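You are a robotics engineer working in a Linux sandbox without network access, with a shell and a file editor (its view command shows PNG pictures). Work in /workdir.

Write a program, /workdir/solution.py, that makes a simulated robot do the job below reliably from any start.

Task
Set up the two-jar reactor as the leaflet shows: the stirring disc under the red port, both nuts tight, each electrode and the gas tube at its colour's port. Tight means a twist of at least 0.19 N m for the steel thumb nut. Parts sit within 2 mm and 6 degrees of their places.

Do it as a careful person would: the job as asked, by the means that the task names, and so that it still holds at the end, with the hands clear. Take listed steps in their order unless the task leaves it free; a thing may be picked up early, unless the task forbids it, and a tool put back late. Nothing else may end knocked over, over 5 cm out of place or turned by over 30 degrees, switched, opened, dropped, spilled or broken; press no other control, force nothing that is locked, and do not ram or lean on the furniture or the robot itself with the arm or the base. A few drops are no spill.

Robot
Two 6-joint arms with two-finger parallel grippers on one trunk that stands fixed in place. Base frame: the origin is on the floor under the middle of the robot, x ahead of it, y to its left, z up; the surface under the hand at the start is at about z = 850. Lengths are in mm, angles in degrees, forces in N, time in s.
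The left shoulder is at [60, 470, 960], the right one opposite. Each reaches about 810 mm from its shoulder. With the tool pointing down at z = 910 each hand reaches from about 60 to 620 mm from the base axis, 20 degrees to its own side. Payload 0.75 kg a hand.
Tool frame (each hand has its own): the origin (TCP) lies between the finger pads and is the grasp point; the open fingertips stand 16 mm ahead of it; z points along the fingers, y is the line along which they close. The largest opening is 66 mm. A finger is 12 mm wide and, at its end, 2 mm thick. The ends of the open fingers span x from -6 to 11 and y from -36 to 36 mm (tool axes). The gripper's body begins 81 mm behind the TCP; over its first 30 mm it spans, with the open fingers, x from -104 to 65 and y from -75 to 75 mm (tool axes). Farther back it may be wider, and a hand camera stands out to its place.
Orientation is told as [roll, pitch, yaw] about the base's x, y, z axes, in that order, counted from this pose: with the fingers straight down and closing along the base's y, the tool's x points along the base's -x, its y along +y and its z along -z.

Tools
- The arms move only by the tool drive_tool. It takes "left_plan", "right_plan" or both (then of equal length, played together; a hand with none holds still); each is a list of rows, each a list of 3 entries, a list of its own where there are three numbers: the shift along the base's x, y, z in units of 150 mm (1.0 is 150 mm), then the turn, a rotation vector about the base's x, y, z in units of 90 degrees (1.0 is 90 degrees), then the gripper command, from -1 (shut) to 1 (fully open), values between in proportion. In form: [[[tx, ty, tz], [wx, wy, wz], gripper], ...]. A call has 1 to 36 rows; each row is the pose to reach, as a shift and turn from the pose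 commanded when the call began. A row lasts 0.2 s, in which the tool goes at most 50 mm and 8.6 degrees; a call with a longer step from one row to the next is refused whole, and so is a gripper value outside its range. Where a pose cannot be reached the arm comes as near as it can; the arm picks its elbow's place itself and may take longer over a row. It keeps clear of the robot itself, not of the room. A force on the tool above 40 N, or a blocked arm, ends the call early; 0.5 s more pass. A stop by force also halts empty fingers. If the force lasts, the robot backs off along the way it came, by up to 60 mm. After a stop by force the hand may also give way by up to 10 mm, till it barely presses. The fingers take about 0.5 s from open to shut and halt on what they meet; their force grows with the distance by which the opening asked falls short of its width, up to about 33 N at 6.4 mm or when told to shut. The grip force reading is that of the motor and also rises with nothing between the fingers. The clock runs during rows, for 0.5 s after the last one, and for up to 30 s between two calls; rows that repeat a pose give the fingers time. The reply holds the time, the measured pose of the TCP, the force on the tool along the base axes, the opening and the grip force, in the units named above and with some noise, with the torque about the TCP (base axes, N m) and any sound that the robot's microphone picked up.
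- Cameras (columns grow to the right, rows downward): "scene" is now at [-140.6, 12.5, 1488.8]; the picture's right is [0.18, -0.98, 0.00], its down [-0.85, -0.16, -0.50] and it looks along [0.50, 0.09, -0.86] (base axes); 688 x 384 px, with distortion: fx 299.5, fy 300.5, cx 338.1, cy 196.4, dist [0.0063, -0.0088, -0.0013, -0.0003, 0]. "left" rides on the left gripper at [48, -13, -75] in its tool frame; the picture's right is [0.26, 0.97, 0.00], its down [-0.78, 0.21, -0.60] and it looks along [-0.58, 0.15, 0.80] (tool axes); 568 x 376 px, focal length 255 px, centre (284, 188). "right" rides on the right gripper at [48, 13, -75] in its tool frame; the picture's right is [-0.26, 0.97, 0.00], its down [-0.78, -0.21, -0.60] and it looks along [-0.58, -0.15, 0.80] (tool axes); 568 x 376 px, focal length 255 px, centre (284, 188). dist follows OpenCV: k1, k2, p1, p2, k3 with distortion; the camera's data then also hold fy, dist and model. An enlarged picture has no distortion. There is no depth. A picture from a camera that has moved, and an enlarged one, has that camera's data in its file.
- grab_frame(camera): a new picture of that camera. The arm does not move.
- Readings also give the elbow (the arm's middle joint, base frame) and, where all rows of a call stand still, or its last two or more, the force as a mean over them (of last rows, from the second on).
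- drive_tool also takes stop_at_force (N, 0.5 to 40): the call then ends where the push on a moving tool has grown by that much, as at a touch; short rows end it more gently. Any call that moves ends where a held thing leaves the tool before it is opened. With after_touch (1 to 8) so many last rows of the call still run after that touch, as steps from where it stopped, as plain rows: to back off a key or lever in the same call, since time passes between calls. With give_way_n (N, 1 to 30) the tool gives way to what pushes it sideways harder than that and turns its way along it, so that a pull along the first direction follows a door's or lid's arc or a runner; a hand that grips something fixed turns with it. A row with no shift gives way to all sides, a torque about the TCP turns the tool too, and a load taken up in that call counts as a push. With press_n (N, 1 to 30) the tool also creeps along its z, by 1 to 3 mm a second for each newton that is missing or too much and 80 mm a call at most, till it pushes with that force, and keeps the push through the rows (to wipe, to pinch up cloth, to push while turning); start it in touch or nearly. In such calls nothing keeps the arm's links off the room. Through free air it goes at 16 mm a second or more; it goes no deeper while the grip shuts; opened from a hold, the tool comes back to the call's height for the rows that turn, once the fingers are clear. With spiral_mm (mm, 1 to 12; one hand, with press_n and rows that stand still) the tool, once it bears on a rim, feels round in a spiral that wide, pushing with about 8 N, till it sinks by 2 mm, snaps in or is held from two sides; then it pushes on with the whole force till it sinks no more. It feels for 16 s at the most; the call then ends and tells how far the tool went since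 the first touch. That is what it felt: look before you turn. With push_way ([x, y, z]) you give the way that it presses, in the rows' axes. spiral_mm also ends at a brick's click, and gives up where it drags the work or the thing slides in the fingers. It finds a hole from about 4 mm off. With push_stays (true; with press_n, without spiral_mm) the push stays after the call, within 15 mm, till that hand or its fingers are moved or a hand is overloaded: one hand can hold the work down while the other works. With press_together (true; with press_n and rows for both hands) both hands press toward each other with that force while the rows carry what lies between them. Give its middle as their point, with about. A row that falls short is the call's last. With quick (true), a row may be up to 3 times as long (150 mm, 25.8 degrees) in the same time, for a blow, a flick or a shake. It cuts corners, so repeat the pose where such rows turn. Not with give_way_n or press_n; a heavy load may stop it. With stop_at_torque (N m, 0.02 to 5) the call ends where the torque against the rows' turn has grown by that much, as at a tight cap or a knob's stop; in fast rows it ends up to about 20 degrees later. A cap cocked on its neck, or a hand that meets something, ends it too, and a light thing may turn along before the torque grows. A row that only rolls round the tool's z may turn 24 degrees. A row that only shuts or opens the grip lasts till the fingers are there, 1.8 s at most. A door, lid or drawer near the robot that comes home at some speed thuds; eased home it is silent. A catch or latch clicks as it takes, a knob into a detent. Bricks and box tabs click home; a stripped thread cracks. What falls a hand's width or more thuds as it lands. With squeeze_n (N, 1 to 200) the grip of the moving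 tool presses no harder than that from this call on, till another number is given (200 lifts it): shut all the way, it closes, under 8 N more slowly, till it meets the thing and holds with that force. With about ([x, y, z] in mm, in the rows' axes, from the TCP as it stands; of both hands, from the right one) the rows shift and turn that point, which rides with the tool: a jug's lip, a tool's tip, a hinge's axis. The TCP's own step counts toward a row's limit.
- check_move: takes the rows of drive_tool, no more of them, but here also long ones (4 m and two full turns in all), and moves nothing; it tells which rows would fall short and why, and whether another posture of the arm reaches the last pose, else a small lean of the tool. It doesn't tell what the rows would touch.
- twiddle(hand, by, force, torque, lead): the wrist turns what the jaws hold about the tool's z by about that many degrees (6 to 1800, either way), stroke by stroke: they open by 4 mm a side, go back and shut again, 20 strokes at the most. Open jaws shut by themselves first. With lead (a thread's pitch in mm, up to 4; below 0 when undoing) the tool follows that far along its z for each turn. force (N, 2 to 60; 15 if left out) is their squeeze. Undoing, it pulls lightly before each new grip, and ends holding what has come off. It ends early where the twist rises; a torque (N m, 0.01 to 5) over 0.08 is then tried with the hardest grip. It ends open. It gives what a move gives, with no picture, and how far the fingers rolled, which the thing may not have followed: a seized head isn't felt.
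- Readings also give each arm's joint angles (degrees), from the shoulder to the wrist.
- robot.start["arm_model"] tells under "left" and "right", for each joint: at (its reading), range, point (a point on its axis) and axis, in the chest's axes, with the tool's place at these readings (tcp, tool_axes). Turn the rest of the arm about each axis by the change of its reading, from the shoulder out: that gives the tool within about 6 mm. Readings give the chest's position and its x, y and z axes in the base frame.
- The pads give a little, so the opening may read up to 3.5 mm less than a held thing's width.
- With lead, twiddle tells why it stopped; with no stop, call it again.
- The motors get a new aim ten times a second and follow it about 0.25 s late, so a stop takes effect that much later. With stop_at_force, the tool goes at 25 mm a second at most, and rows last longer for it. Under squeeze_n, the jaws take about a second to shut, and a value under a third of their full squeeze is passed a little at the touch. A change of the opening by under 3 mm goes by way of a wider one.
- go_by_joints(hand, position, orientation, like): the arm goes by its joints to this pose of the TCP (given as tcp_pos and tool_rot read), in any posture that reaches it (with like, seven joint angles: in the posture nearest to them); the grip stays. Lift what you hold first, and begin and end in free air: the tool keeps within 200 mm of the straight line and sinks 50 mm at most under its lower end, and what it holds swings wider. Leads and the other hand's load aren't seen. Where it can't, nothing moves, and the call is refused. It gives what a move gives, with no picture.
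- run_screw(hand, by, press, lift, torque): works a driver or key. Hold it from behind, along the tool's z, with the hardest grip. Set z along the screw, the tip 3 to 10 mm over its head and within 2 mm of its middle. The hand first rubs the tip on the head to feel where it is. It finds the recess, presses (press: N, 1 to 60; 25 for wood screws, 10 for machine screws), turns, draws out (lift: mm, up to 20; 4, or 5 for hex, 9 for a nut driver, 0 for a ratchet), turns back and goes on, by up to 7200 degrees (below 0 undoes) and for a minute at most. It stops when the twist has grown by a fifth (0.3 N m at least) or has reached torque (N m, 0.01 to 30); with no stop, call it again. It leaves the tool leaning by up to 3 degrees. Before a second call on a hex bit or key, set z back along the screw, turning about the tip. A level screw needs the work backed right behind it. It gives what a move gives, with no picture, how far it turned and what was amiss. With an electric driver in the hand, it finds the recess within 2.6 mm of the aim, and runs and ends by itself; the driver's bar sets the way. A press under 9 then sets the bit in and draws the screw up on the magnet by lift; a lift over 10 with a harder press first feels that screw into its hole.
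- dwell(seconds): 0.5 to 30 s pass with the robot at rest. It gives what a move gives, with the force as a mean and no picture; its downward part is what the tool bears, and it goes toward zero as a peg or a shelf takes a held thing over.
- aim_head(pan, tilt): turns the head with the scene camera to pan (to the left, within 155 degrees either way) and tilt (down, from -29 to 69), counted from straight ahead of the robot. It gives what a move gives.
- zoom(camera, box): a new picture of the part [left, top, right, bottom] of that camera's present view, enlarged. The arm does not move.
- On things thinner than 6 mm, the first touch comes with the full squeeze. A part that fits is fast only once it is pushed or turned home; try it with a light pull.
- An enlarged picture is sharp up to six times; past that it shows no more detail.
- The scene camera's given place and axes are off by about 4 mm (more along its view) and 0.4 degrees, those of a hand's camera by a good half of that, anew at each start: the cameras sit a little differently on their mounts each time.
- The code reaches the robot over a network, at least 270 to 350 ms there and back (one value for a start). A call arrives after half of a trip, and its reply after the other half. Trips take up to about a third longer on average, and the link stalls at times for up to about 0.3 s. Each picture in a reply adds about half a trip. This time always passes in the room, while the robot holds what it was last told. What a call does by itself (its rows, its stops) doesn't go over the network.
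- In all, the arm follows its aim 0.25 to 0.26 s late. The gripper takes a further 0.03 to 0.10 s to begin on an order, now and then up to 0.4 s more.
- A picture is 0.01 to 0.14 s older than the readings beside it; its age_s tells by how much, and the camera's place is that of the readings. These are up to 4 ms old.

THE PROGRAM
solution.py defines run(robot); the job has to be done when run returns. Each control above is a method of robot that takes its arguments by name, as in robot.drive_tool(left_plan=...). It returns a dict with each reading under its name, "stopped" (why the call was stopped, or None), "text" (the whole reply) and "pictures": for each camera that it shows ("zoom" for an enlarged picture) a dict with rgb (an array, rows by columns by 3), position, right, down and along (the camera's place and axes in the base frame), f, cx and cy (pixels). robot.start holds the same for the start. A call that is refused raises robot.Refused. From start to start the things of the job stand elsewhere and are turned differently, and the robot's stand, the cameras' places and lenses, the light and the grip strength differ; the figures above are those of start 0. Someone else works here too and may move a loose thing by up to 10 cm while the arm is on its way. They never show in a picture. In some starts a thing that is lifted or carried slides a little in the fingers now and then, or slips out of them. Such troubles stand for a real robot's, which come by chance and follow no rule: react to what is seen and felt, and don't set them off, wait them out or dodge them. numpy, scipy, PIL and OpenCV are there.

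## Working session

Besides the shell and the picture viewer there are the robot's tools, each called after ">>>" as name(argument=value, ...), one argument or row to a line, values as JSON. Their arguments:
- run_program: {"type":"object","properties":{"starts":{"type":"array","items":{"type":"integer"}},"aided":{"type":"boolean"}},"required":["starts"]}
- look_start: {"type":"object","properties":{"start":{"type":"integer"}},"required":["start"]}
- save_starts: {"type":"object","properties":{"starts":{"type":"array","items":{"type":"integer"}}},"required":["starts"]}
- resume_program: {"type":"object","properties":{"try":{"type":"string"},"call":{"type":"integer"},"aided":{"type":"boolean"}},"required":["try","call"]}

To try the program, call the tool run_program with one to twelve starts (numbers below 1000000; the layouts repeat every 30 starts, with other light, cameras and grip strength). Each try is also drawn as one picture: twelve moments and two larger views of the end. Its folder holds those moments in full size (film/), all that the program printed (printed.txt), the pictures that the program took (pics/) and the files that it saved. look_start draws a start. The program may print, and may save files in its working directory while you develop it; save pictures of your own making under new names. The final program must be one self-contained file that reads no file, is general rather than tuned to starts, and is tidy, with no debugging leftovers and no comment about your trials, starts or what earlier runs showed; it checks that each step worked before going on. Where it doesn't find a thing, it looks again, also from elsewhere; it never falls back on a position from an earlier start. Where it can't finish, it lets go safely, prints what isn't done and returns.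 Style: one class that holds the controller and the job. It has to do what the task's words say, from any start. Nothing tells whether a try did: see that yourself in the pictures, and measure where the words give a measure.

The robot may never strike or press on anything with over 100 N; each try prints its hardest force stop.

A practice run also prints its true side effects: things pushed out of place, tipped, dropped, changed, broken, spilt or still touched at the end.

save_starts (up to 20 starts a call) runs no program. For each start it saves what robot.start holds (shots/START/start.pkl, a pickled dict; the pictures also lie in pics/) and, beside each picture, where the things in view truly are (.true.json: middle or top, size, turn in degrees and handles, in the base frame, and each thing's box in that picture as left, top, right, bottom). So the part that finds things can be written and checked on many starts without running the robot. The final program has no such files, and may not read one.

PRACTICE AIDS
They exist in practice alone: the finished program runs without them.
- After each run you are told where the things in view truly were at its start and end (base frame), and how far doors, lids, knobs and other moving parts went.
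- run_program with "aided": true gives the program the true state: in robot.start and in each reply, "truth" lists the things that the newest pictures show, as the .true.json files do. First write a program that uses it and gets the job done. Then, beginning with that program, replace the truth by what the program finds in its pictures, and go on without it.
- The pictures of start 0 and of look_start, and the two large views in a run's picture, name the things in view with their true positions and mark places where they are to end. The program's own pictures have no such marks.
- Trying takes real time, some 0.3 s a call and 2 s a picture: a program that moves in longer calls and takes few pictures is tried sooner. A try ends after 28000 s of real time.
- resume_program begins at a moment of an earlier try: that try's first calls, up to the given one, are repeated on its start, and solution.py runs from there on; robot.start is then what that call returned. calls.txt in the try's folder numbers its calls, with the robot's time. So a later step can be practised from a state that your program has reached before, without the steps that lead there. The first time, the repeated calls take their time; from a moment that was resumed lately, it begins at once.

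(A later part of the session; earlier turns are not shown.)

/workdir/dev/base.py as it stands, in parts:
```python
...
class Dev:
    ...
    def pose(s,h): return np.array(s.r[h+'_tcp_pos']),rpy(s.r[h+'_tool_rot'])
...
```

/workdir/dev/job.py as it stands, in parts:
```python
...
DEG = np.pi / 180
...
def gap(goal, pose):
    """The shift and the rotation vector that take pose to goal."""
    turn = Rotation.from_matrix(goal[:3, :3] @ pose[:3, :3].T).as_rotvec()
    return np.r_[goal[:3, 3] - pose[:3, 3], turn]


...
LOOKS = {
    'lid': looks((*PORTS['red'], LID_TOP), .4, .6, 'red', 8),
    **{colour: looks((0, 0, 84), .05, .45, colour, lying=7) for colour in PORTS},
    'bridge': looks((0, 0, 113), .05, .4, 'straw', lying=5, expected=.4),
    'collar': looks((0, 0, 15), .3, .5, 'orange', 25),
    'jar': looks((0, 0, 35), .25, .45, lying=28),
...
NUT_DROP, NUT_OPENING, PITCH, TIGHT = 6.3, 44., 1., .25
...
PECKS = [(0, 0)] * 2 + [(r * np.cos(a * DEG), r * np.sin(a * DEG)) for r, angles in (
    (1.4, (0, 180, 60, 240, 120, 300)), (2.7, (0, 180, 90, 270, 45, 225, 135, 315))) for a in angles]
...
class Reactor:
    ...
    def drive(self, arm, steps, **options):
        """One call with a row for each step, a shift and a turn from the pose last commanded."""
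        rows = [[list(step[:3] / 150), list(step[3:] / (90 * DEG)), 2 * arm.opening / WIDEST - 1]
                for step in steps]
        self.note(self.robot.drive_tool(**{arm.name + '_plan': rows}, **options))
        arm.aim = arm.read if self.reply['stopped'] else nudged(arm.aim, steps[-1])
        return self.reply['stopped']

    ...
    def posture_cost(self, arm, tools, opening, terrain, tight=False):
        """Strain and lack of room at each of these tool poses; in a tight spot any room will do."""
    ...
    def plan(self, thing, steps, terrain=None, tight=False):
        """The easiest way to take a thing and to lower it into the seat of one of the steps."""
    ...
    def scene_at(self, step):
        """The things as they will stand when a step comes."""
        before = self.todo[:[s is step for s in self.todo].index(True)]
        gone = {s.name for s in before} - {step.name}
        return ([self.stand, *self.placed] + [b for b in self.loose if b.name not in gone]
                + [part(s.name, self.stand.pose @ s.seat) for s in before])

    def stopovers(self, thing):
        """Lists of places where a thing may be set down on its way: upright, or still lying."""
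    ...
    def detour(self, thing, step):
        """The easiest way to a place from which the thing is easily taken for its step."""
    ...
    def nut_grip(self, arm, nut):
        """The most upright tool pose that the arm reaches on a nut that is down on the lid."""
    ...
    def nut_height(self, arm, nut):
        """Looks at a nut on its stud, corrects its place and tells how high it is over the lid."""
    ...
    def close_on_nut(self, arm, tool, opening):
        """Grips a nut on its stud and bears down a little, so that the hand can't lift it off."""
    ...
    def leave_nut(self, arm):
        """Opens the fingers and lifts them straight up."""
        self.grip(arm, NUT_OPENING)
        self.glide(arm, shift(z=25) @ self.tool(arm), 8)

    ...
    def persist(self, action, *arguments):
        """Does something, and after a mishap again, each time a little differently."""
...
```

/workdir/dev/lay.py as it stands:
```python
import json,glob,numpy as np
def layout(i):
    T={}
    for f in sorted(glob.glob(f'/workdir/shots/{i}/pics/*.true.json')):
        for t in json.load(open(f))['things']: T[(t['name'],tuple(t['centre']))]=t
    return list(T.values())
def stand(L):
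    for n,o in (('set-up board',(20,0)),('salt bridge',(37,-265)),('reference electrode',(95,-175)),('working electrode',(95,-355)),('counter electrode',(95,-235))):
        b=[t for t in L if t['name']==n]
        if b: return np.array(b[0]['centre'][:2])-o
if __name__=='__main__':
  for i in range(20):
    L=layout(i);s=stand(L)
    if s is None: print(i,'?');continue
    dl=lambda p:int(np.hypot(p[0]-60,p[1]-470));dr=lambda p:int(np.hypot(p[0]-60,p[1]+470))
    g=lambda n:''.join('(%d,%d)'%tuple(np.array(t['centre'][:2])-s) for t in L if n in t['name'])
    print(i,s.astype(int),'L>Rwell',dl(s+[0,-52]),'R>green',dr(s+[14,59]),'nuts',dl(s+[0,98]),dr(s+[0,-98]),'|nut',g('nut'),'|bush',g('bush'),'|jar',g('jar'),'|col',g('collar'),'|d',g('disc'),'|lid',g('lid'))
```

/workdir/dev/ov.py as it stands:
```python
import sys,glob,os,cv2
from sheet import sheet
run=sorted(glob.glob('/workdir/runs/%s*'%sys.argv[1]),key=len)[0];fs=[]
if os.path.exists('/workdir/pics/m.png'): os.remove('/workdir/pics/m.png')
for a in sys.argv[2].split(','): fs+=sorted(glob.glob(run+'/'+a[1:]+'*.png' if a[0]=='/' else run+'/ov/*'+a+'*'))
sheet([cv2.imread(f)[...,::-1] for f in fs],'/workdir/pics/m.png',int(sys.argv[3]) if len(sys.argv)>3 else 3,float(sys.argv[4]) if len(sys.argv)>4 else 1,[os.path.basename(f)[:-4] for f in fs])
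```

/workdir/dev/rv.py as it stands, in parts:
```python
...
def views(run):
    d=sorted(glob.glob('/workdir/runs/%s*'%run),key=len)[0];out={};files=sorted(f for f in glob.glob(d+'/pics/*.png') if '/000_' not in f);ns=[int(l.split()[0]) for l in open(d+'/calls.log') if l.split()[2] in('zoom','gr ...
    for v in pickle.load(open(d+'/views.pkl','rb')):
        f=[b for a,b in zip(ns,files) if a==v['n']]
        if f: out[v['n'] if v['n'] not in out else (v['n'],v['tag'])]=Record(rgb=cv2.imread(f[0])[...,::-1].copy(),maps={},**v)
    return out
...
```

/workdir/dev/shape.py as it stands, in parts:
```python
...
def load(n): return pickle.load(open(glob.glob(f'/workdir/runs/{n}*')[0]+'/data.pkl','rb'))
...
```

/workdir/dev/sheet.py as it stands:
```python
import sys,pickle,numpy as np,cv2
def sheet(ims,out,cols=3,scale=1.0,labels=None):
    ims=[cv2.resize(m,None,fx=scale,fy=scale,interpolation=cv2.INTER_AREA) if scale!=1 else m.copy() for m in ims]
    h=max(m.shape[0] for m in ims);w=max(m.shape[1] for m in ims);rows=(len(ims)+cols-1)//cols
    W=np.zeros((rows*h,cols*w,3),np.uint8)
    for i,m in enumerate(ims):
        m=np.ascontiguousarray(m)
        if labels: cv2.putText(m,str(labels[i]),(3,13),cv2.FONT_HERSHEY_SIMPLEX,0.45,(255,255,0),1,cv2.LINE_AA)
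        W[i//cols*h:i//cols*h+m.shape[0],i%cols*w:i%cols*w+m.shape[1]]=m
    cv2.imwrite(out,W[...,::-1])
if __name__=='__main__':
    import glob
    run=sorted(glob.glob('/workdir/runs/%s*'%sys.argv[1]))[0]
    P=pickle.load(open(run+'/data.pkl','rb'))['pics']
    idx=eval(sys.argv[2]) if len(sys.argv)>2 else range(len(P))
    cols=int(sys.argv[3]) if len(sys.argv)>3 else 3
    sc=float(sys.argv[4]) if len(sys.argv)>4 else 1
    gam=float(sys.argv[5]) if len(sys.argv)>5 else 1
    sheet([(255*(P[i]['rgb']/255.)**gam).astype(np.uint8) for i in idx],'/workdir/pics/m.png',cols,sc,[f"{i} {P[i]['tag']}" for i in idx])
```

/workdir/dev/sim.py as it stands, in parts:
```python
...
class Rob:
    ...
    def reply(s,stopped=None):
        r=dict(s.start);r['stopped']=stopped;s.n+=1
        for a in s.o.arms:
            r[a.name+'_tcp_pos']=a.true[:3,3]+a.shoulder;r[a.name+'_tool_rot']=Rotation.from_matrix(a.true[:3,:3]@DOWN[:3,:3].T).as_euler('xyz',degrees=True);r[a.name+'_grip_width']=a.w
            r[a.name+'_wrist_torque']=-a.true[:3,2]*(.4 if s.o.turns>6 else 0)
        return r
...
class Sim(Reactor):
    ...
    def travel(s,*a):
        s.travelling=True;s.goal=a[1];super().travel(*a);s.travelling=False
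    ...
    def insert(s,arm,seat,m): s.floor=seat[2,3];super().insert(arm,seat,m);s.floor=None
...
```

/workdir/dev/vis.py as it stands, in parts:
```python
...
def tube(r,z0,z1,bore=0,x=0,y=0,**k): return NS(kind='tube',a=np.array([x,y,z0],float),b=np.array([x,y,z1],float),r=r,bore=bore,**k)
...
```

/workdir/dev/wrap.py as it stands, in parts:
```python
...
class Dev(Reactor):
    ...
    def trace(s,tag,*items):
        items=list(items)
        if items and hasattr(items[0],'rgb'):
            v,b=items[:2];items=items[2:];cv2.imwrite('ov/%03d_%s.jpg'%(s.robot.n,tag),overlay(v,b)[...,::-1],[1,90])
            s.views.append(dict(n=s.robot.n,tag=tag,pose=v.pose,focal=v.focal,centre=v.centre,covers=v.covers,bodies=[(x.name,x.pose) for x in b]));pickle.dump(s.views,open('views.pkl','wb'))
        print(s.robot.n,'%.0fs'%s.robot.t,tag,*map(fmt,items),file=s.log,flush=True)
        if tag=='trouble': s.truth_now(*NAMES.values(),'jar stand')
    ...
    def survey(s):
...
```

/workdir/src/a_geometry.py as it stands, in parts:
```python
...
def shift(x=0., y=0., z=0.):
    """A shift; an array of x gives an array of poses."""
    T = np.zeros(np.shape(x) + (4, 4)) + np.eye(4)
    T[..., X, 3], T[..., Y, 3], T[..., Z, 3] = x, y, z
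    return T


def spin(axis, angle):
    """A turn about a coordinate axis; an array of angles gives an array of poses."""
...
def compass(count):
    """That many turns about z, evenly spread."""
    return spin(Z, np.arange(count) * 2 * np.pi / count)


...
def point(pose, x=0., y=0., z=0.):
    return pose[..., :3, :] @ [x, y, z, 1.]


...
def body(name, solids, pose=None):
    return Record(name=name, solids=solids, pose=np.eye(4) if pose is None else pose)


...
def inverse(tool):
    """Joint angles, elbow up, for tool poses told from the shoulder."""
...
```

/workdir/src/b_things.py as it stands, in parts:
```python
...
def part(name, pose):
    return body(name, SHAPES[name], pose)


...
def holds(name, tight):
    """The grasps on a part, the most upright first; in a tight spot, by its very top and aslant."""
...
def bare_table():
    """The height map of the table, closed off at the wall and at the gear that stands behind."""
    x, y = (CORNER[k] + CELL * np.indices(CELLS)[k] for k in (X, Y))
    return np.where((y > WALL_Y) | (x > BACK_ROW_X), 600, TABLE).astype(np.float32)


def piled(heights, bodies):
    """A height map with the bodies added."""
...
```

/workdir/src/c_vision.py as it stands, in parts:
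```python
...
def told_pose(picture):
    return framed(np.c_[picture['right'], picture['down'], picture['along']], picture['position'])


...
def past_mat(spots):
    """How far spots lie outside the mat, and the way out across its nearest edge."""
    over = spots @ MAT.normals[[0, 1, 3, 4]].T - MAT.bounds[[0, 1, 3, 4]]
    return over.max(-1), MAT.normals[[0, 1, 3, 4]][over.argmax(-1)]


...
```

View /workdir/pics/m.png

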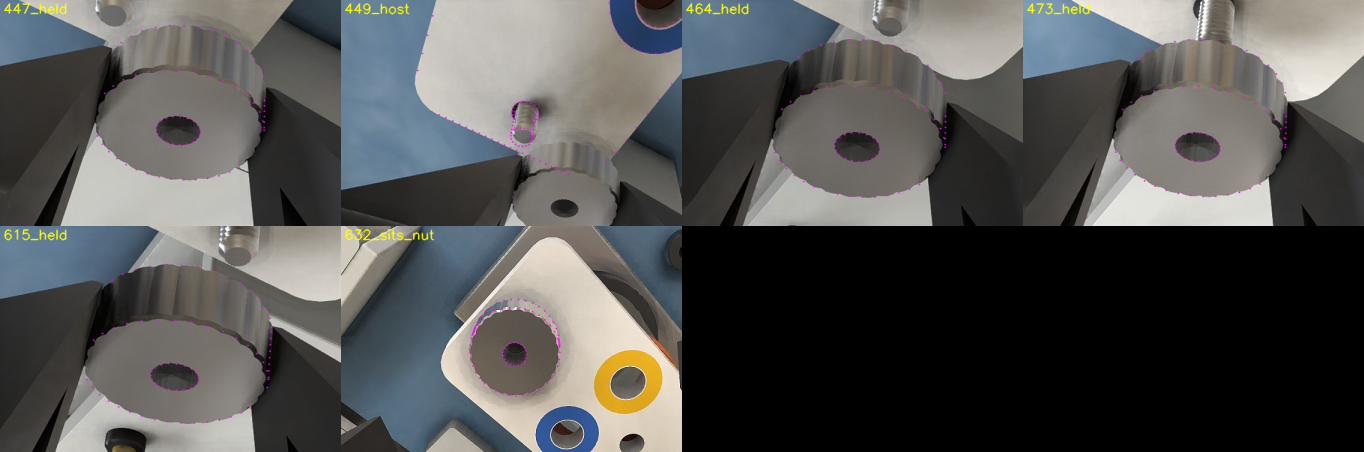

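```bash
cd /workdir/dev; cat > t_peck.py <<'E'
import sys,glob,re,pickle
from wrap import *
num=lambda s:[float(x) for x in re.findall(r'-?\d+\.?\d*',s)]
rows=[]
for d in sorted(sum([glob.glob('/workdir/runs/%s*'%r) for r in sys.argv[1].split(',')],[])):
    try: V={(v['n'],v['tag']):v for v in pickle.load(open(d+'/views.pkl','rb'))}
    except Exception: continue
    cur=None
    for l in open(d+'/log.txt'):
        w=l.split();tag=w[2]
        if tag=='plan': cur=dict(run=d[-11:],n=w[0],name=w[3],arm=w[4][0],tilt=int(w[5]),stalls=0,downs=[],held=None,host=None,seat=num(l.split('[')[2]))
        if not cur: continue
        if tag=='held' and cur['held'] is None: cur['held']=V.get((int(w[0]),'held'))
        if tag=='host' and not cur['downs']: cur['host']=' '.join(w[3:7])
        if tag=='stall': cur['stalls']+=1
        if tag=='down': cur['downs'].append(num(l.split('[')[1].split(']')[0]))
        if (tag.startswith('sits') or tag=='trouble') and cur['downs']:
            if cur['held'] and cur['stalls']<16:
                tool=cur['held']['covers'][0].pose;h=np.arctan2(*tool[1::-1,0])
                m=point(spin(Z,-h),*cur['downs'][-1][:2])[:2]+PECKS[cur['stalls']];cur['m']=m;rows.append(cur)
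            cur=None
for name in LOOKS:
    R=[r for r in rows if r['name']==name]
    if R: print(name,len(R),'stalls',sorted(r['stalls'] for r in R if r['stalls']),'mean',np.mean([r['m'] for r in R],0),'sd',np.std([r['m'] for r in R],0))
for r in rows:
    if r['stalls']>=int(sys.argv[2]) or r['name'] in sys.argv[3:]: print(r['run'],r['n'],r['name'],r['arm'],r['tilt'],r['stalls'],r['m'],r['host'],r['seat'][1])
E
python3 t_peck.py 035,036 2 nut; python3 ov.py 036_start44 '448_look,449_host,436_see,439_see' 2 1.2
```

```text
lid 10 stalls [3] mean [-0.2 -0.1] sd [0.6 0.5]
red 9 stalls [1, 1, 5] mean [ 0.6 -0.1] sd [1.6 0.8]
green 9 stalls [1, 3, 5, 6] mean [0.1 0.8] sd [1.4 1.2]
yellow 9 stalls [1, 2, 2, 3, 3] mean [-0.8 -0.5] sd [1.4 0.6]
blue 11 stalls [1, 12, 12] mean [-1.7 -0.2] sd [1.1 1.6]
bridge 9 stalls [1, 1] mean [-0.6  0.6] sd [1.5 1.1]
collar 20 stalls [1] mean [-0.3  0.2] sd [0.6 0.5]
jar 30 stalls [1] mean [-0.2  0.5] sd [1.4 0.6]
nut 19 stalls [1, 1, 2, 2, 7, 8, 8, 15] mean [0.4 0.2] sd [1.3 0.7]
bushing 27 stalls [1, 1, 1, 1, 3, 4] mean [-0.1  0.2] sd [0.5 0.5]
/035_start9 141 blue r 0 12 [-1.1 -4.5] None -295.0
/035_start9 265 blue r 0 12 [-4.9  2.5] None -295.0
036_start31 341 nut l -5 0 [1.3 0.2] sc 0.75 n 228 98.0
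036_start34 328 nut l -5 0 [-0.1  0.4] sc 0.78 n 297 98.0
036_start34 476 nut r 15 0 [-0.9  0.4] sc 0.71 n 371 -98.0
036_start34 731 green r -45 5 [ 1.9 -1.3] sc 0.82 n 427 59.0
036_start34 822 red r -40 5 [ 1.4 -1.3] sc 0.87 n 659 59.0
036_start39 299 nut l 10 2 [1.7 0.6] sc 0.86 n 431 98.0
036_start39 469 nut l 20 1 [-0.6  1.5] sc 0.78 n 258 -98.0
036_start41 322 nut l 10 0 [0.2 0.3] sc 0.83 n 429 98.0
036_start41 479 nut r 25 2 [ 1.4 -0.7] sc 0.78 n 561 -98.0
036_start42 296 lid l -25 3 [-0.9  0.6] sc 0.70 n 372 0.0
036_start42 365 nut l -5 0 [ 0.5 -0.5] sc 0.84 n 438 98.0
036_start42 503 nut l 10 8 [2.6 1.1] sc 0.74 n 250 -98.0
036_start42 809 bushing l -60 3 [-0.9  0.3] sc 0.89 n 288 -59.0
036_start42 1029 yellow r -30 3 [ 0.4 -1.2] sc 0.82 n 858 -59.0
036_start44 298 nut l 10 0 [-0.3 -0.8] sc 0.84 n 395 98.0
036_start44 432 nut l 20 15 [ 3.0 -1.4] sc 0.61 n 229 -98.0
036_start44 992 yellow r 10 2 [-2.2 -0.2] sc 0.79 n 924 -59.0
036_start45 346 nut l -30 1 [-1.1  0.3] sc 0.77 n 489 98.0
036_start45 506 nut r 10 0 [-0.5  0.3] sc 0.88 n 380 -98.0
036_start46 416 nut l -5 0 [0.5 0.5] sc 0.73 n 329 98.0
036_start46 546 nut l 15 0 [-0.1  0.1] sc 0.70 n 242 -98.0
036_start46 890 bushing l 0 4 [0.8 1.4] sc 0.57 n 490 59.0
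036_start46 1045 green l -60 3 [-1.1  1.2] sc 0.67 n 712 59.0
036_start46 1210 yellow r -35 3 [0.9 0.7] sc 0.81 n 844 -59.0
036_start47 312 nut l 5 7 [ 1.4 -0.6] sc 0.83 n 425 98.0
036_start47 528 nut l 10 0 [-0.7 -0.4] sc 0.81 n 709 -98.0
036_start47 947 yellow l -40 2 [ 1.8 -1.4] sc 0.73 n 337 -59.0
036_start48 314 nut l 15 0 [-2.1  0.8] sc 0.84 n 381 98.0
036_start48 470 nut l 25 8 [2.3 1.2] sc 0.74 n 216 -98.0
036_start48 877 green l -55 6 [-0.4  2.5] sc 0.78 n 687 59.0
```

View /workdir/pics/m.png

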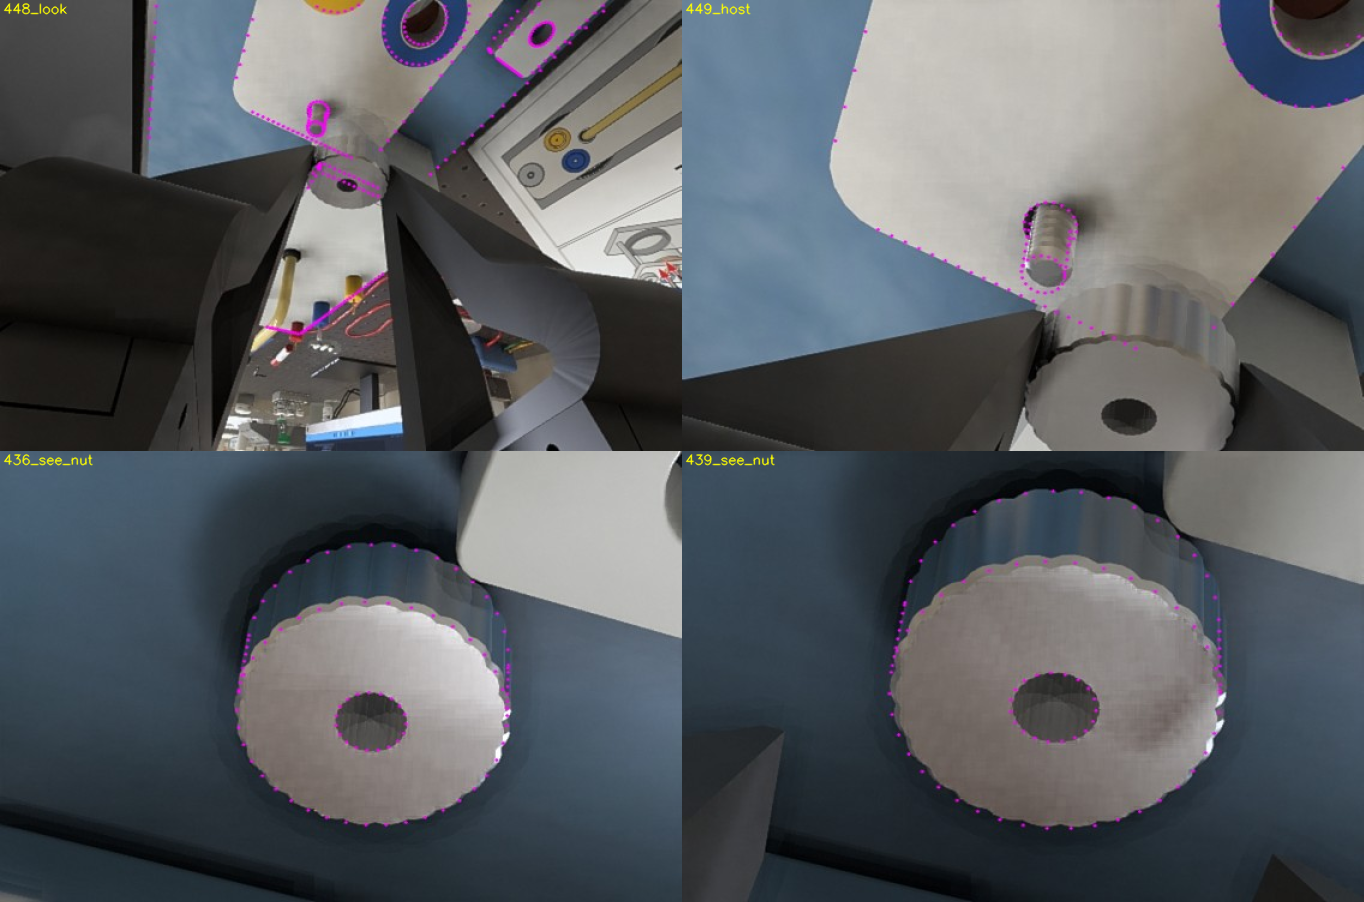

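```bash
cd /workdir/dev; cat > x_tight.py <<'E'
from wrap import *
class XT(Dev):
    def picture(s,arm,points=None,margin=0):
        if points is not None and s.robot.n>45:
            z=s.robot.r.zoom
            def zoom(**k):
                r=z(**k);p=r['pictures']['zoom']
                s.trace('zoompose',gap(shift(*-arm.shoulder)@told_pose(p)@inv(arm.told_mount),arm.read),p.get('age_s'));return r
            s.robot.__dict__['zoom']=zoom
        return super().picture(arm,points,margin)
    def tighten(s,arm,nut):
        for dx,dz in ((3,0),(0,0),(-2,0),(3,2.5),(1.5,-2),(-4,0),(1.5,0)):
            if (dx,dz) in((3,0),(3,2.5)): s.nut_height(arm,nut)
            tool=shift(z=dz)@s.nut_grip(arm,nut)@shift(-dx)
            arm.opening=NUT_OPENING;s.travel(arm,shift(z=15)@tool)
            try: s.close_on_nut(arm,tool,0)
            except Trouble: s.leave_nut(arm);continue
            for k in range(18):
                step=np.r_[-dx*2*DEG*arm.read[:3,Y],2*DEG*arm.read[:3,Z]]
                s.drive(arm,[step]*3);T=s.tool(arm)
                s.trace('tight',dx,dz,inverse(arm.read)[5]/DEG,arm.twist,point(inv(T),*nut.pose[:3,3])[:2],T[:3,:3].T@arm.force,arm.width,s.reply[arm.name+'_gripper_force'])
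            tw=[]
            for k in range(3): s.drive(arm,[step*0]*3);tw.append(round(arm.twist,3))
            s.trace('still',tw)
            s.leave_nut(arm)
        return 1
    def trial(s):
        s.most=4;s.survey();s.persist(s.pull_out);s.todo=s.todo[5:7]
        s.missing=lambda n:False
        while s.todo: s.persist(s.do_step)
E
cat > ../solution.py <<'E'
import sys; sys.path.insert(0,'/workdir/dev')
from x_tight import *
def run(robot): XT(robot).trial()
E
cat sim.py
```

```text
"""A crude kinematic stand-in for the robot with perfect vision: exercises the code paths and the planner."""
from wrap import *
import traceback
from lay import layout,stand
def perfect(*a,**k): return Record(step=np.zeros(6),cov=spread(.3,.1),score=.9,count=200)
job.search=job.fit=perfect;job.FRICTION_LAG=np.zeros(6)
job.matched=lambda view,thing,others,doubt:Record(**vars(perfect()),pose=thing.pose)
job.convincing=lambda *a:True
class Refused(Exception): pass
class Rob:
    Refused=Refused
    def __init__(s,i,owner): s.start=pickle.load(open(f'/workdir/shots/{i}/start.pkl','rb'));s.o=owner;s.n=0;s.t=0;s.pics=0
    def reply(s,stopped=None):
        r=dict(s.start);r['stopped']=stopped;s.n+=1
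        for a in s.o.arms:
            r[a.name+'_tcp_pos']=a.true[:3,3]+a.shoulder;r[a.name+'_tool_rot']=Rotation.from_matrix(a.true[:3,:3]@DOWN[:3,:3].T).as_euler('xyz',degrees=True);r[a.name+'_grip_width']=a.w
            r[a.name+'_wrist_torque']=-a.true[:3,2]*(.4 if s.o.turns>6 else 0)
        return r
    def drive_tool(s,**k):
        stopped=None
        for a in s.o.arms:
            if a.name+'_plan' in k:
                R=k[a.name+'_plan'];assert 1<=len(R)<=36;prev=a.true;s.t+=.9+.2*len(R)
                for t,w,g in R:
                    T=nudged(a.true,np.r_[np.array(t)*150,np.array(w)*90*DEG]);d=gap(T,prev);prev=T
                    if not(norm(d[:3])<=50 and (norm(d[3:])<=8.6*DEG or (norm(d[3:])<24*DEG and norm(d[:3])<1e-6))): raise Refused('step %s'%fmt(d))
                    q=inverse(T)
                    if (q<JOINT_RANGE[0]-.09).any() or (q>JOINT_RANGE[1]+.02).any(): s.o.note_once('range %s'%np.round(q/DEG))
                    if s.o.travelling:
                        P=hand_points(a.w)[0]
                        if a.held: P=np.r_[P,carry(a.held.pose,skin(a.held.solids,8))]
                        c=clearance(s.o.terrain(),carry(a.base@T,P))
                        if c.min()<0: s.o.note_once('touch at %s pt %s -> %s from %s to %s in %s'%(fmt(a.base@T),fmt(P[c.argmin()]),fmt(carry(a.base@T,P)[c.argmin()]),fmt(a.base@a.true),fmt(s.o.goal),'/'.join(f.name for f in traceback.extract_stack()[-9:-4])))
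                if a.held:
                    low=(a.base@T@a.held.pose)[2,3]
                    if s.o.floor is not None and low<s.o.floor: T=shift(z=s.o.floor-low)@T
                a.true=T;a.w=max((g+1)*33,s.o.wmin)
                if 'stop_at_torque' in k:
                    s.o.turns+=abs(Rotation.from_rotvec(np.array(R[1][1])*90*DEG).magnitude())*(len(R)-1)/6.283
                    if s.o.turns>6: stopped='torque'
        return s.reply(stopped)
    def go_by_joints(s,hand,position,orientation,like): return s.reply()
class Sim(Reactor):
    show=()
    def __init__(s,i):
        s.floor=None;s.wmin=0;s.turns=0;s.travelling=False;s.noted=-9;s.i=i
        super().__init__(Rob(i%20,s));s.org,L=pickle.load(open('/workdir/dev/db.pkl','rb'))[i];s.loose=[part(*x) for x in L]
        for arm in s.arms: arm.base=shift(*arm.shoulder-s.org);arm.true=arm.read=shift(270,10*arm.side,210)@DOWN;arm.parked=True;arm.w=66
        bases=[body('base',[tube(105,-110,-50),tube(70,-50,60)],arm.base) for arm in s.arms]
        s.ground=piled(bare_table(),[s.board,s.shades[1],*bases]);s.unknown=[]
        s.spots=free_ground(s.terrain(things=[s.stand]),16,6)+12*UP;s.likely=np.ones(len(s.spots));s.wish=s.likely.copy()
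    def survey(s): pass
    def look_for(s,*a): pass
    def let_go(s): raise KeyboardInterrupt
    def note_once(s,m):
        if s.robot.n>s.noted+3: print('   !',s.robot.n,s.todo[0].name if s.todo else '',m)
        s.noted=s.robot.n
    def travel(s,*a):
        s.travelling=True;s.goal=a[1];super().travel(*a);s.travelling=False
    def picture(s,arm,*a): s.robot.pics+=1;return s.aimed(arm,view_of(s.robot.start['pictures'][arm.name],None))
    def take(s,way): s.wmin=GRIPS[way.thing.name].width-1;s.floor=None;super().take(way)
    def pull_out(s): s.wmin=0;super().pull_out()
    def screw_on(s,nut): s.wmin=25;s.turns=0;super().screw_on(nut);s.turns=0
    def look(s,arm): return s.picture(arm)
    def insert(s,arm,seat,m): s.floor=seat[2,3];super().insert(arm,seat,m);s.floor=None
    def trace(s,*a):
        if a[0]=='plan': s.plans.append('%s:%s%d%s/%d'%(a[1][:3],a[2][0],a[3],'s%d'%a[7] if a[7] else '',a[4]))
        if a[0]=='pull': s.plans.append('pull%d'%min(a[3],999))
        if a[0] in s.show: print(s.robot.n,*[fmt(x) for x in a if not hasattr(x,'rgb')])
if __name__=='__main__':
    for i in sys.argv[1:]:
        t=time.process_time();s=Sim(int(i));s.plans=[];print('==',i,s.org[:2]);
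        try: s.work()
        except KeyboardInterrupt: pass
        print(' '.join(s.plans),'| calls',s.robot.n,'pics',s.robot.pics,'t %d cpu %d'%(s.robot.t,time.process_time()-t),flush=True)
```

>>> run_program(
  starts=[31],
  aided=true,
)

```text
start 31: the program crashed; ended at 138 s after 99 calls; force stops 0; side effects: tc lid is still touched; picture: runs/037_start31/film.png
truly, at the start (base frame, mm): cell jar middle [378.0, 298.0, 891.0], turned -40.0 degrees; sealing collar middle [379.0, 439.0, 863.0], turned 55.0 degrees; cell jar middle [491.0, 229.0, 891.0], turned -28.0 degrees; sealing collar middle [524.0, 431.0, 863.0], turned 49.0 degrees; stirring disc middle [446.0, 349.0, 861.0], turned 126.0 degrees; cell lid middle [393.0, -205.0, 861.0], turned -90.0 degrees; bushing middle [537.0, 60.0, 868.0], turned -70.0 degrees; bushing middle [378.0, 191.0, 865.0], turned 80.0 degrees; bushing middle [349.0, -6.0, 865.0], turned -178.0 degrees; working electrode middle [530.0, -295.0, 912.0], turned -90.0 degrees; reference electrode middle [530.0, -115.0, 912.0], turned -90.0 degrees; counter electrode middle [530.0, -175.0, 912.0], turned -90.0 degrees; gas tube middle [530.0, -235.0, 915.0], turned -90.0 degrees; salt bridge middle [472.0, -205.0, 930.0], turned -90.0 degrees; steel thumb nut middle [530.0, 165.0, 862.0], turned -90.0 degrees; steel thumb nut middle [525.0, -55.0, 862.0], turned -80.0 degrees
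truly, at the end (base frame, mm): sealing collar middle [379.0, 439.0, 863.0], turned 55.0 degrees; cell jar middle [491.0, 229.0, 891.0], turned -28.0 degrees; sealing collar middle [524.0, 431.0, 863.0], turned 49.0 degrees; stirring disc middle [446.0, 349.0, 861.0], turned 126.0 degrees; cell lid middle [371.0, -206.0, 888.0], turned -92.0 degrees; bushing middle [537.0, 60.0, 868.0], turned -70.0 degrees; bushing middle [349.0, -6.0, 865.0], turned -178.0 degrees; working electrode middle [530.0, -295.0, 912.0], turned -90.0 degrees; reference electrode middle [530.0, -115.0, 912.0], turned -90.0 degrees; counter electrode middle [530.0, -175.0, 912.0], turned -90.0 degrees; gas tube middle [530.0, -235.0, 915.0], turned -90.0 degrees; salt bridge middle [472.0, -205.0, 930.0], turned -90.0 degrees; steel thumb nut middle [530.0, 165.0, 862.0], turned -90.0 degrees; steel thumb nut middle [525.0, -55.0, 862.0], turned -80.0 degrees; set-up board middle [455.0, 60.0, 891.0], turned -90.0 degrees; red crocodile clip middle [621.0, -171.0, 855.0], turned 0.0 degrees
survey 80s 36 pics cpu 11 missing [] disc(10,291):3mm,0deg
Traceback (most recent call last):
  File "solution.py", line 3, in run
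    def run(robot): XT(robot).trial()
                    ~~~~~~~~~~~~~~~^^
  File "/workdir/dev/x_tight.py", line 30, in trial
    while s.todo: s.persist(s.do_step)
                  ~~~~~~~~~^^^^^^^^^^^
  File "/workdir/dev/job.py", line 2036, in persist
    return action(*arguments)
  File "/workdir/dev/job.py", line 1995, in do_step
    self.put_in(step)
    ~~~~~~~~~~~^^^^^^
  File "/workdir/dev/job.py", line 1976, in put_in
    thing = self.shift_to(way, step.rocked)
  File "/workdir/dev/job.py", line 1777, in shift_to
    self.take(way)
    ~~~~~~~~~^^^^^
  File "/workdir/dev/job.py", line 1563, in take
    self.checkpoint()
    ~~~~~~~~~~~~~~~^^
  File "/workdir/dev/wrap.py", line 49, in checkpoint
    pickle.dump(d,open('ck%d.pkl'%s.robot.n,'wb'));s.trace('checkpoint')
    ~~~~~~~~~~~^^^^^^^^^^^^^^^^^^^^^^^^^^^^^^^^^^^
AttributeError: Can't get local object 'XT.trial.<locals>.<lambda>'
```

```bash
cd /workdir/dev; sed -i '/s.missing=lambda/d' x_tight.py; grep zoompose ../runs/037_start31/log.txt
```

```text
46 59s zoompose [0.0 0.1 0.1 -0.0 -0.0 0.0] 0.07
46 59s zoompose [0.1 0.1 0.1 0.0 -0.0 0.0] 0.10
46 59s zoompose [0.1 0.1 0.1 0.0 -0.0 0.0] 0.09
46 59s zoompose [0.1 0.1 0.1 0.0 -0.0 -0.0] 0.07
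46 59s zoompose [0.1 0.1 0.1 0.0 -0.0 -0.0] 0.10
46 59s zoompose [0.2 0.1 0.1 -0.0 -0.0 -0.0] 0.09
46 59s zoompose [0.2 0.2 0.1 -0.0 -0.0 -0.0] 0.08
49 73s zoompose [0.0 0.0 0.2 0.0 -0.0 0.0] 0.07
49 73s zoompose [-0.0 0.0 0.4 0.0 -0.0 0.0] 0.08
49 73s zoompose [-0.0 0.1 0.5 0.0 -0.1 0.0] 0.07
49 73s zoompose [0.0 0.3 0.9 0.1 -0.1 0.0] 0.09
51 80s zoompose [0.0 0.0 0.2 0.0 -0.0 0.0] 0.09
53 84s zoompose [0.0 -0.1 -0.0 0.0 -0.0 0.0] 0.09
61 98s zoompose [0.1 0.0 0.0 0.0 -0.0 0.0] 0.07
63 101s zoompose [-0.1 -0.1 -0.0 0.0 -0.0 0.0] 0.08
73 119s zoompose [-0.0 -0.0 -0.0 -0.0 0.0 -0.0] 0.08
75 125s zoompose [-0.0 0.0 0.0 0.0 0.0 -0.0] 0.09
76 128s zoompose [0.6 -0.9 -0.5 0.0 0.2 -0.0] 0.09
```

>>> run_program(
  starts=[31],
  aided=true,
)

```text
start 31: the program ran to its end; ended at 720 s after 444 calls; force stops 0; side effects: none; picture: runs/038_start31/film.png
truly, at the start (base frame, mm): cell jar middle [378.0, 298.0, 891.0], turned -40.0 degrees; sealing collar middle [379.0, 439.0, 863.0], turned 55.0 degrees; cell jar middle [491.0, 229.0, 891.0], turned -28.0 degrees; sealing collar middle [524.0, 431.0, 863.0], turned 49.0 degrees; stirring disc middle [446.0, 349.0, 861.0], turned 126.0 degrees; cell lid middle [393.0, -205.0, 861.0], turned -90.0 degrees; bushing middle [537.0, 60.0, 868.0], turned -70.0 degrees; bushing middle [378.0, 191.0, 865.0], turned 80.0 degrees; bushing middle [349.0, -6.0, 865.0], turned -178.0 degrees; working electrode middle [530.0, -295.0, 912.0], turned -90.0 degrees; reference electrode middle [530.0, -115.0, 912.0], turned -90.0 degrees; counter electrode middle [530.0, -175.0, 912.0], turned -90.0 degrees; gas tube middle [530.0, -235.0, 915.0], turned -90.0 degrees; salt bridge middle [472.0, -205.0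, 930.0], turned -90.0 degrees; steel thumb nut middle [530.0, 165.0, 862.0], turned -90.0 degrees; steel thumb nut middle [525.0, -55.0, 862.0], turned -80.0 degrees
truly, at the end (base frame, mm): cell jar middle [379.0, 297.0, 891.0], turned -40.0 degrees; sealing collar middle [380.0, 438.0, 863.0], turned 55.0 degrees; cell jar middle [492.0, 228.0, 891.0], turned -28.0 degrees; sealing collar middle [525.0, 430.0, 863.0], turned 49.0 degrees; stirring disc middle [447.0, 348.0, 861.0], turned 126.0 degrees; cell lid middle [436.0, 59.0, 953.0], turned -90.0 degrees; bushing middle [538.0, 59.0, 868.0], turned -70.0 degrees; bushing middle [379.0, 190.0, 865.0], turned 80.0 degrees; bushing middle [350.0, -7.0, 865.0], turned -178.0 degrees; working electrode middle [530.0, -296.0, 912.0], turned -90.0 degrees; counter electrode middle [531.0, -176.0, 912.0], turned -90.0 degrees; gas tube middle [531.0, -236.0, 915.0], turned -90.0 degrees; salt bridge middle [473.0, -206.0, 930.0], turned -90.0 degrees; steel thumb nut middle [436.0, 157.0, 965.0], turned -98.0 degrees; steel thumb nut middle [526.0, -56.0, 862.0], turned -80.0 degrees; jar stand middle [436.0, 59.0, 913.0], turned -90.0 degrees
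survey 107s 40 pics cpu 12 missing [] collar(-53,380):3mm,0deg yellow(94,-237):3mm,0deg blue(94,-297):3mm,0deg bridge(36,-267):3mm,0deg
```

```bash
cd /workdir/runs; grep -c zoom 038_start31/calls.txt; grep -c grab 038_start31/calls.txt; grep zoompose 038_start31/log.txt | tr -d '[]' | awk '{d=sqrt($4*$4+$5*$5+$6*$6); if(d>.5) print}' | head -30; grep -c zoompose 038_start31/log.txt; grep " tight \| still\| gripped" 038_start31/log.txt | tail -140 | tr -d '[]' | awk '$3=="tight"{k=$4" "$5; if(k!=p){printf "\ndx,dz %s w %s F %s\n", k,$13,$14}; p=k; printf "%s(%s,%s|%.0f,%.0f) ", $7,$8,$9,$10,$11; w=$13; next} $3=="still"{print "still",$4,$5,$6,"w",w}' | sed 's/np.float64//g'
```

```text
52
27
84 148s zoompose -0.6 -1.3 -0.3 0.1 0.0 0.0 0.08
87 158s zoompose 0.8 -0.6 -0.8 -0.0 0.2 -0.1 0.08
93 171s zoompose 1.0 -0.9 -0.0 -0.0 0.0 -0.0 0.09
119 216s zoompose -0.1 -0.4 -0.3 -0.0 0.1 -0.0 0.07
25

dx,dz 3 0 w 25.10 F 22.00
0.12(2.9,-0.7|-3,-0) 0.15(2.5,-0.7|-0,0) 0.10(2.6,-0.8|-4,-1) 0.07(2.5,-0.8|-5,1) 0.09(2.3,-0.8|-4,1) 0.05(2.6,-0.8|-3,2) 0.06(2.6,-0.9|-3,1) 0.04(2.4,-1.0|-4,0) 0.14(2.4,-0.9|-2,1) 0.14(2.3,-1.0|-2,0) 0.12(2.3,-0.9|-2,-0) 0.20(2.3,-1.0|-1,1) 0.22(2.2,-0.9|-2,-0) 0.22(2.2,-1.0|-2,-1) 0.25(2.1,-1.0|-3,1) 0.25(2.1,-1.1|-2,1) 0.23(1.9,-0.8|-1,1) 0.23(1.9,-0.9|-2,1) still (0.138), (0.14), (0.101) w 24.80

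dx,dz 0 0 w 24.20 F 22.10
0.19(0.1,-0.6|-1,-0) 0.25(-0.0,-0.7|-2,0) 0.25(-0.2,-0.6|-2,-1) 0.24(-0.4,-0.7|-1,-0) 0.23(-1.1,-0.9|3,0) 0.22(-1.4,-0.9|2,-0) 0.18(-1.7,-0.9|3,-1) 0.19(-2.1,-1.2|4,-1) 0.14(-2.4,-1.4|2,-0) 0.25(-2.6,-1.3|3,-1) 0.17(-2.8,-1.4|2,-1) 0.15(-3.1,-1.5|2,-1) 0.16(-3.5,-1.4|6,-2) 0.20(-3.7,-1.4|4,-2) 0.18(-4.3,-1.3|7,-3) 0.22(-4.5,-1.4|7,-3) 0.19(-5.0,-1.3|6,-4) 0.24(-5.4,-1.7|8,-4) still (0.169), (0.13), (0.101) w 23.30

dx,dz -2 0 w 24.30 F 22.40
0.14(-2.6,-1.1|-1,0) 0.14(-2.9,-1.0|-1,-0) 0.14(-2.6,-0.9|-5,1) 0.14(-3.0,-0.9|-1,0) 0.15(-3.1,-1.0|-4,1) 0.02(-3.8,-0.8|-1,0) 0.22(-3.9,-0.9|-2,0) 0.26(-3.7,-0.9|-2,0) 0.14(-4.2,-1.3|-1,-1) 0.14(-4.8,-1.2|4,-1) 0.19(-5.1,-1.3|2,-1) 0.19(-5.3,-1.3|2,-2) 0.17(-5.6,-1.3|3,-0) 0.19(-5.9,-1.3|3,-1) 0.16(-6.2,-1.5|2,-0) 0.24(-6.5,-1.6|5,-2) 0.38(-6.7,-1.4|5,-1) 0.41(-6.8,-1.4|3,-2) still (0.308), (0.249), (0.061) w 22.50

dx,dz 3 2.50 w 24.60 F 22.00
0.05(3.1,-0.9|-3,-0) 0.04(3.2,-1.0|-4,0) 0.07(3.3,-1.0|-5,-1) 0.09(2.8,-1.0|-2,-1) 0.22(2.8,-1.1|-3,1) 0.21(2.8,-1.0|-2,-1) 0.26(2.7,-1.1|-2,-0) 0.21(2.6,-0.9|-0,-0) 0.24(2.6,-1.1|-2,-0) 0.22(2.5,-1.0|-2,0) 0.18(2.4,-1.0|-3,2) 0.16(2.4,-1.1|-4,1) 0.17(2.2,-1.1|-2,1) 0.08(2.2,-1.2|-4,1) 0.10(2.3,-1.1|-3,2) 0.11(2.2,-1.1|-2,1) 0.04(2.3,-1.1|-4,2) 0.02(1.8,-1.2|2,-0) still (0.027), (0.026), (0.024) w 24.50

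dx,dz 1.50 -2 w 24.90 F 21.80
0.08(2.0,-1.1|-1,-0) 0.07(1.9,-1.1|-5,1) 0.09(1.7,-1.1|-4,0) 0.13(1.7,-1.2|1,-1) 0.14(1.4,-1.2|2,1) 0.26(1.3,-1.3|-2,-1) 0.28(0.9,-1.2|-1,-0) 0.33(0.6,-1.2|-1,-1) 0.29(0.2,-1.2|0,-1) 0.26(-0.1,-1.4|-0,-1) 0.25(-0.4,-1.4|2,-0) 0.22(-1.0,-1.2|4,-1) 0.25(-1.5,-1.3|3,-2) 0.10(-2.0,-1.6|5,-3) 0.20(-2.4,-1.6|6,-2) 0.21(-2.6,-1.5|6,-4) 0.16(-3.1,-1.5|6,-4) 0.16(-3.5,-1.7|3,-2) still (0.172), (0.111), (0.101) w 23.90

dx,dz -4 0 w 23.20 F 22.30
0.09(-4.8,-1.1|-2,-1) 0.14(-5.1,-1.1|-4,1) 0.18(-5.5,-1.0|-2,-0) 0.10(-6.3,-1.0|1,-0) 0.35(-6.3,-1.1|-2,0) 0.46(-6.4,-1.0|-2,-0) 0.49(-6.5,-1.0|-2,-0) 0.06(-7.9,-1.3|2,-1) 0.14(-8.1,-1.3|1,-0) 0.19(-8.1,-1.5|4,-1) 0.17(-8.6,-1.6|5,-1) 0.17(-8.9,-1.7|4,-1) 0.27(-9.5,-1.4|5,-2) 0.34(-9.6,-1.4|4,-2) 0.06(-10.3,-1.9|5,-2) 0.02(-10.8,-2.0|6,-2) 0.06(-11.3,-2.4|4,-1) 0.06(-11.8,-2.1|5,-2) still (0.048), (0.039), (0.009) w 15.90

dx,dz 1.50 0 w 25.10 F 22.30
0.09(1.0,-1.0|-3,-1) 0.05(0.9,-1.0|-4,-0) -0.02(0.6,-1.1|-2,-1) 0.05(0.5,-1.4|-4,1) 0.06(-0.0,-1.3|-0,1) 0.10(0.3,-1.4|-5,-0) 0.13(-0.2,-1.3|2,-0) 0.15(0.0,-1.3|-1,1) 0.20(-0.4,-1.3|0,-1) 0.18(-0.3,-1.3|0,-1) 0.23(-0.5,-1.3|2,-0) 0.20(-0.8,-1.4|0,-0) 0.22(-1.0,-1.6|-1,1) 0.24(-1.2,-1.6|-1,0) 0.09(-2.0,-1.7|1,-0) 0.08(-2.5,-1.8|1,-0) 0.08(-2.8,-2.0|3,-2) 0.12(-3.3,-2.0|3,-1) still (0.099), (0.08), (0.059) w 24.10
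```

```bash
cd /workdir/dev; cat > t_shut.py <<'E'
import sys
from sim import *
def state(i,k,name,at,org=None):
    s=Sim(i);s.plans=[]
    if org is not None:
        for arm in s.arms: arm.base=shift(*arm.shoulder-np.r_[org,856])
        s.ground=piled(bare_table(),[s.board,s.shades[1],*[body('base',[tube(105,-110,-50),tube(70,-50,60)],arm.base) for arm in s.arms]])
    s.placed=[part(t.name,t.seat) for t in s.todo[:k]];s.todo=s.todo[k:]
    s.loose=[b for b in s.loose if b.name in (*PORTS,'bridge')]
    t=part(name,shift(*at,0 if past_mat(np.r_[at,0])[0]<0 else TABLE));s.loose.append(t);return s,t
if __name__=='__main__':
    s,t=state(1,7,'nut',(84,-87));step=s.todo[0]
    def show(tag,f):
        t0=time.time();w=f();print(tag,'%.0f'%w.cost,(w.arm.name,w.hold.tilt,w.hold.sway) if w.cost<np.inf else '','%.1fs'%(time.time()-t0))
    show('direct',lambda:s.plan(t,[step]));show('tight',lambda:s.plan(t,[step],None,True));show('detour',lambda:s.detour(t,step))
    spots=s.stopovers(t)[0];later=s.terrain(t,s.scene_at(step))
    print([(tuple(p.seat[:2,3]),round(min(s.plan(part('nut',p.seat),[step],later).cost,999))) for p in spots])
    show('spots',lambda:s.plan(t,spots));show('spots tight',lambda:s.plan(t,spots,None,True))
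    terrain=s.terrain(t)
    for tight in (0,1):
      for arm in s.arms:
        best=[]
        for h in holds('nut',tight):
            c=s.posture_cost(arm,t.pose@compass(72)@h.pose,33,terrain,tight)
            if np.isfinite(c.min()): best.append((round(c.min()),h.tilt,h.sway,c.argmin()*5))
        print(tight,arm.name,sorted(best)[:8])
E
python3 t_shut.py | sed 's/np.float64//g;s/np.int64//g'
```

```text
direct inf  0.1s
tight inf  1.0s
detour inf  1.7s
[(((-64.0), (-120.0)), 1), (((-64.0), (-80.0)), 1), (((-64.0), (-40.0)), 1), (((-64.0), (0.0)), 3), (((-64.0), (40.0)), 5), (((-64.0), (80.0)), 5), (((-64.0), (120.0)), 5), (((-60.0), (180.0)), 5), (((-60.0), (250.0)), 5), (((-60.0), (320.0)), 5), (((0.0), (180.0)), 5), (((0.0), (250.0)), 5), (((0.0), (320.0)), 5), (((60.0), (180.0)), 5), (((60.0), (250.0)), 5), (((60.0), (320.0)), 5)]
spots inf  0.1s
spots tight inf  1.1s
0 left []
0 right []
1 left []
1 right []
```

```bash
cd /workdir/runs; for d in 036_* 035_*; do echo $d $(grep " truth \[('disc'\|truth \[('jar stand.*disc" $d/log.txt | tail -1 | cut -c1-120); done; grep -h " trouble" 03[2-6]*/log.txt | cut -d' ' -f2- | sort -k3 | awk '{t=$1; $1=""; a[$0]=a[$0]" "t} END{for(k in a) print k, ":", a[k]}'; cat ../dev/ed.py ../dev/mk.py
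```

```text
036_start31 203 404s truth [('disc', '[1.0 52.0 23.0]', 0), ('jar stand', '[0.0 0.0 57.0]', 0)]
036_start34 221 480s truth [('disc', '[1.0 51.0 23.0]', 0), ('jar stand', '[0.0 0.0 57.0]', 0)]
036_start39 195 416s truth [('disc', '[1.0 52.0 23.0]', 0), ('jar stand', '[0.0 0.0 57.0]', 0)]
036_start41 206 430s truth [('disc', '[-1.0 53.0 23.0]', 0), ('jar stand', '[0.0 0.0 57.0]', 0)]
036_start42 233 484s truth [('disc', '[0.0 52.0 23.0]', 0), ('jar stand', '[0.0 0.0 57.0]', 0)]
036_start44 194 406s truth [('disc', '[0.0 52.0 23.0]', 0)]
036_start45 245 527s truth [('disc', '[4.0 52.0 23.0]', 0)]
036_start46 316 690s truth [('disc', '[-12.0 60.0 23.0]', 0), ('jar stand', '[0.0 0.0 57.0]', 0)]
036_start47 209 441s truth [('disc', '[0.0 52.0 23.0]', 0), ('jar stand', '[0.0 0.0 57.0]', 0)]
036_start48 216 499s truth [('disc', '[1.0 52.0 23.0]', 0), ('jar stand', '[0.0 0.0 57.0]', 0)]
035_start1
035_start17
035_start4 134 278s truth [('disc', '[17.0 46.0 28.0]', 90)]
035_start7 166 343s truth [('disc', '[8.0 57.0 28.0]', 90)]
035_start9
 trouble the nut slipped out of the fingers :  984s
 trouble the bushing is not where it was :  1468s
 trouble there is no way to take the nut :  1317s 1317s
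 trouble the nut has gone from under the hand :  217s
 trouble the jar is not where it was :  311s
 trouble the bushing does not go in :  1692s
 trouble the jar does not sit right :  208s
 trouble the blue is not where it was :  822s 830s
 trouble the collar is not where it was :  506s
 trouble the nut does not get tight :  1029s 1131s 1235s 1428s
 trouble the blue slipped out of the fingers :  518s
 trouble the disc slipped out of the fingers :  281s
 trouble the blue is not seen in the hand :  792s
def sub(f,a,b,n=1):
    p='/workdir/src/'+[x for x in __import__('os').listdir('/workdir/src') if x.startswith(f)][0];s=open(p).read()
    assert s.count(a)>=1,('missing',a)
    assert n!=1 or s.count(a)==1,('multiple',a)
    open(p,'w').write(s.replace(a,b))
import glob,sys
open('/workdir/dev/job.py','w').write(''.join(open(f).read() for f in sorted(glob.glob('/workdir/src/*.py'))))
```

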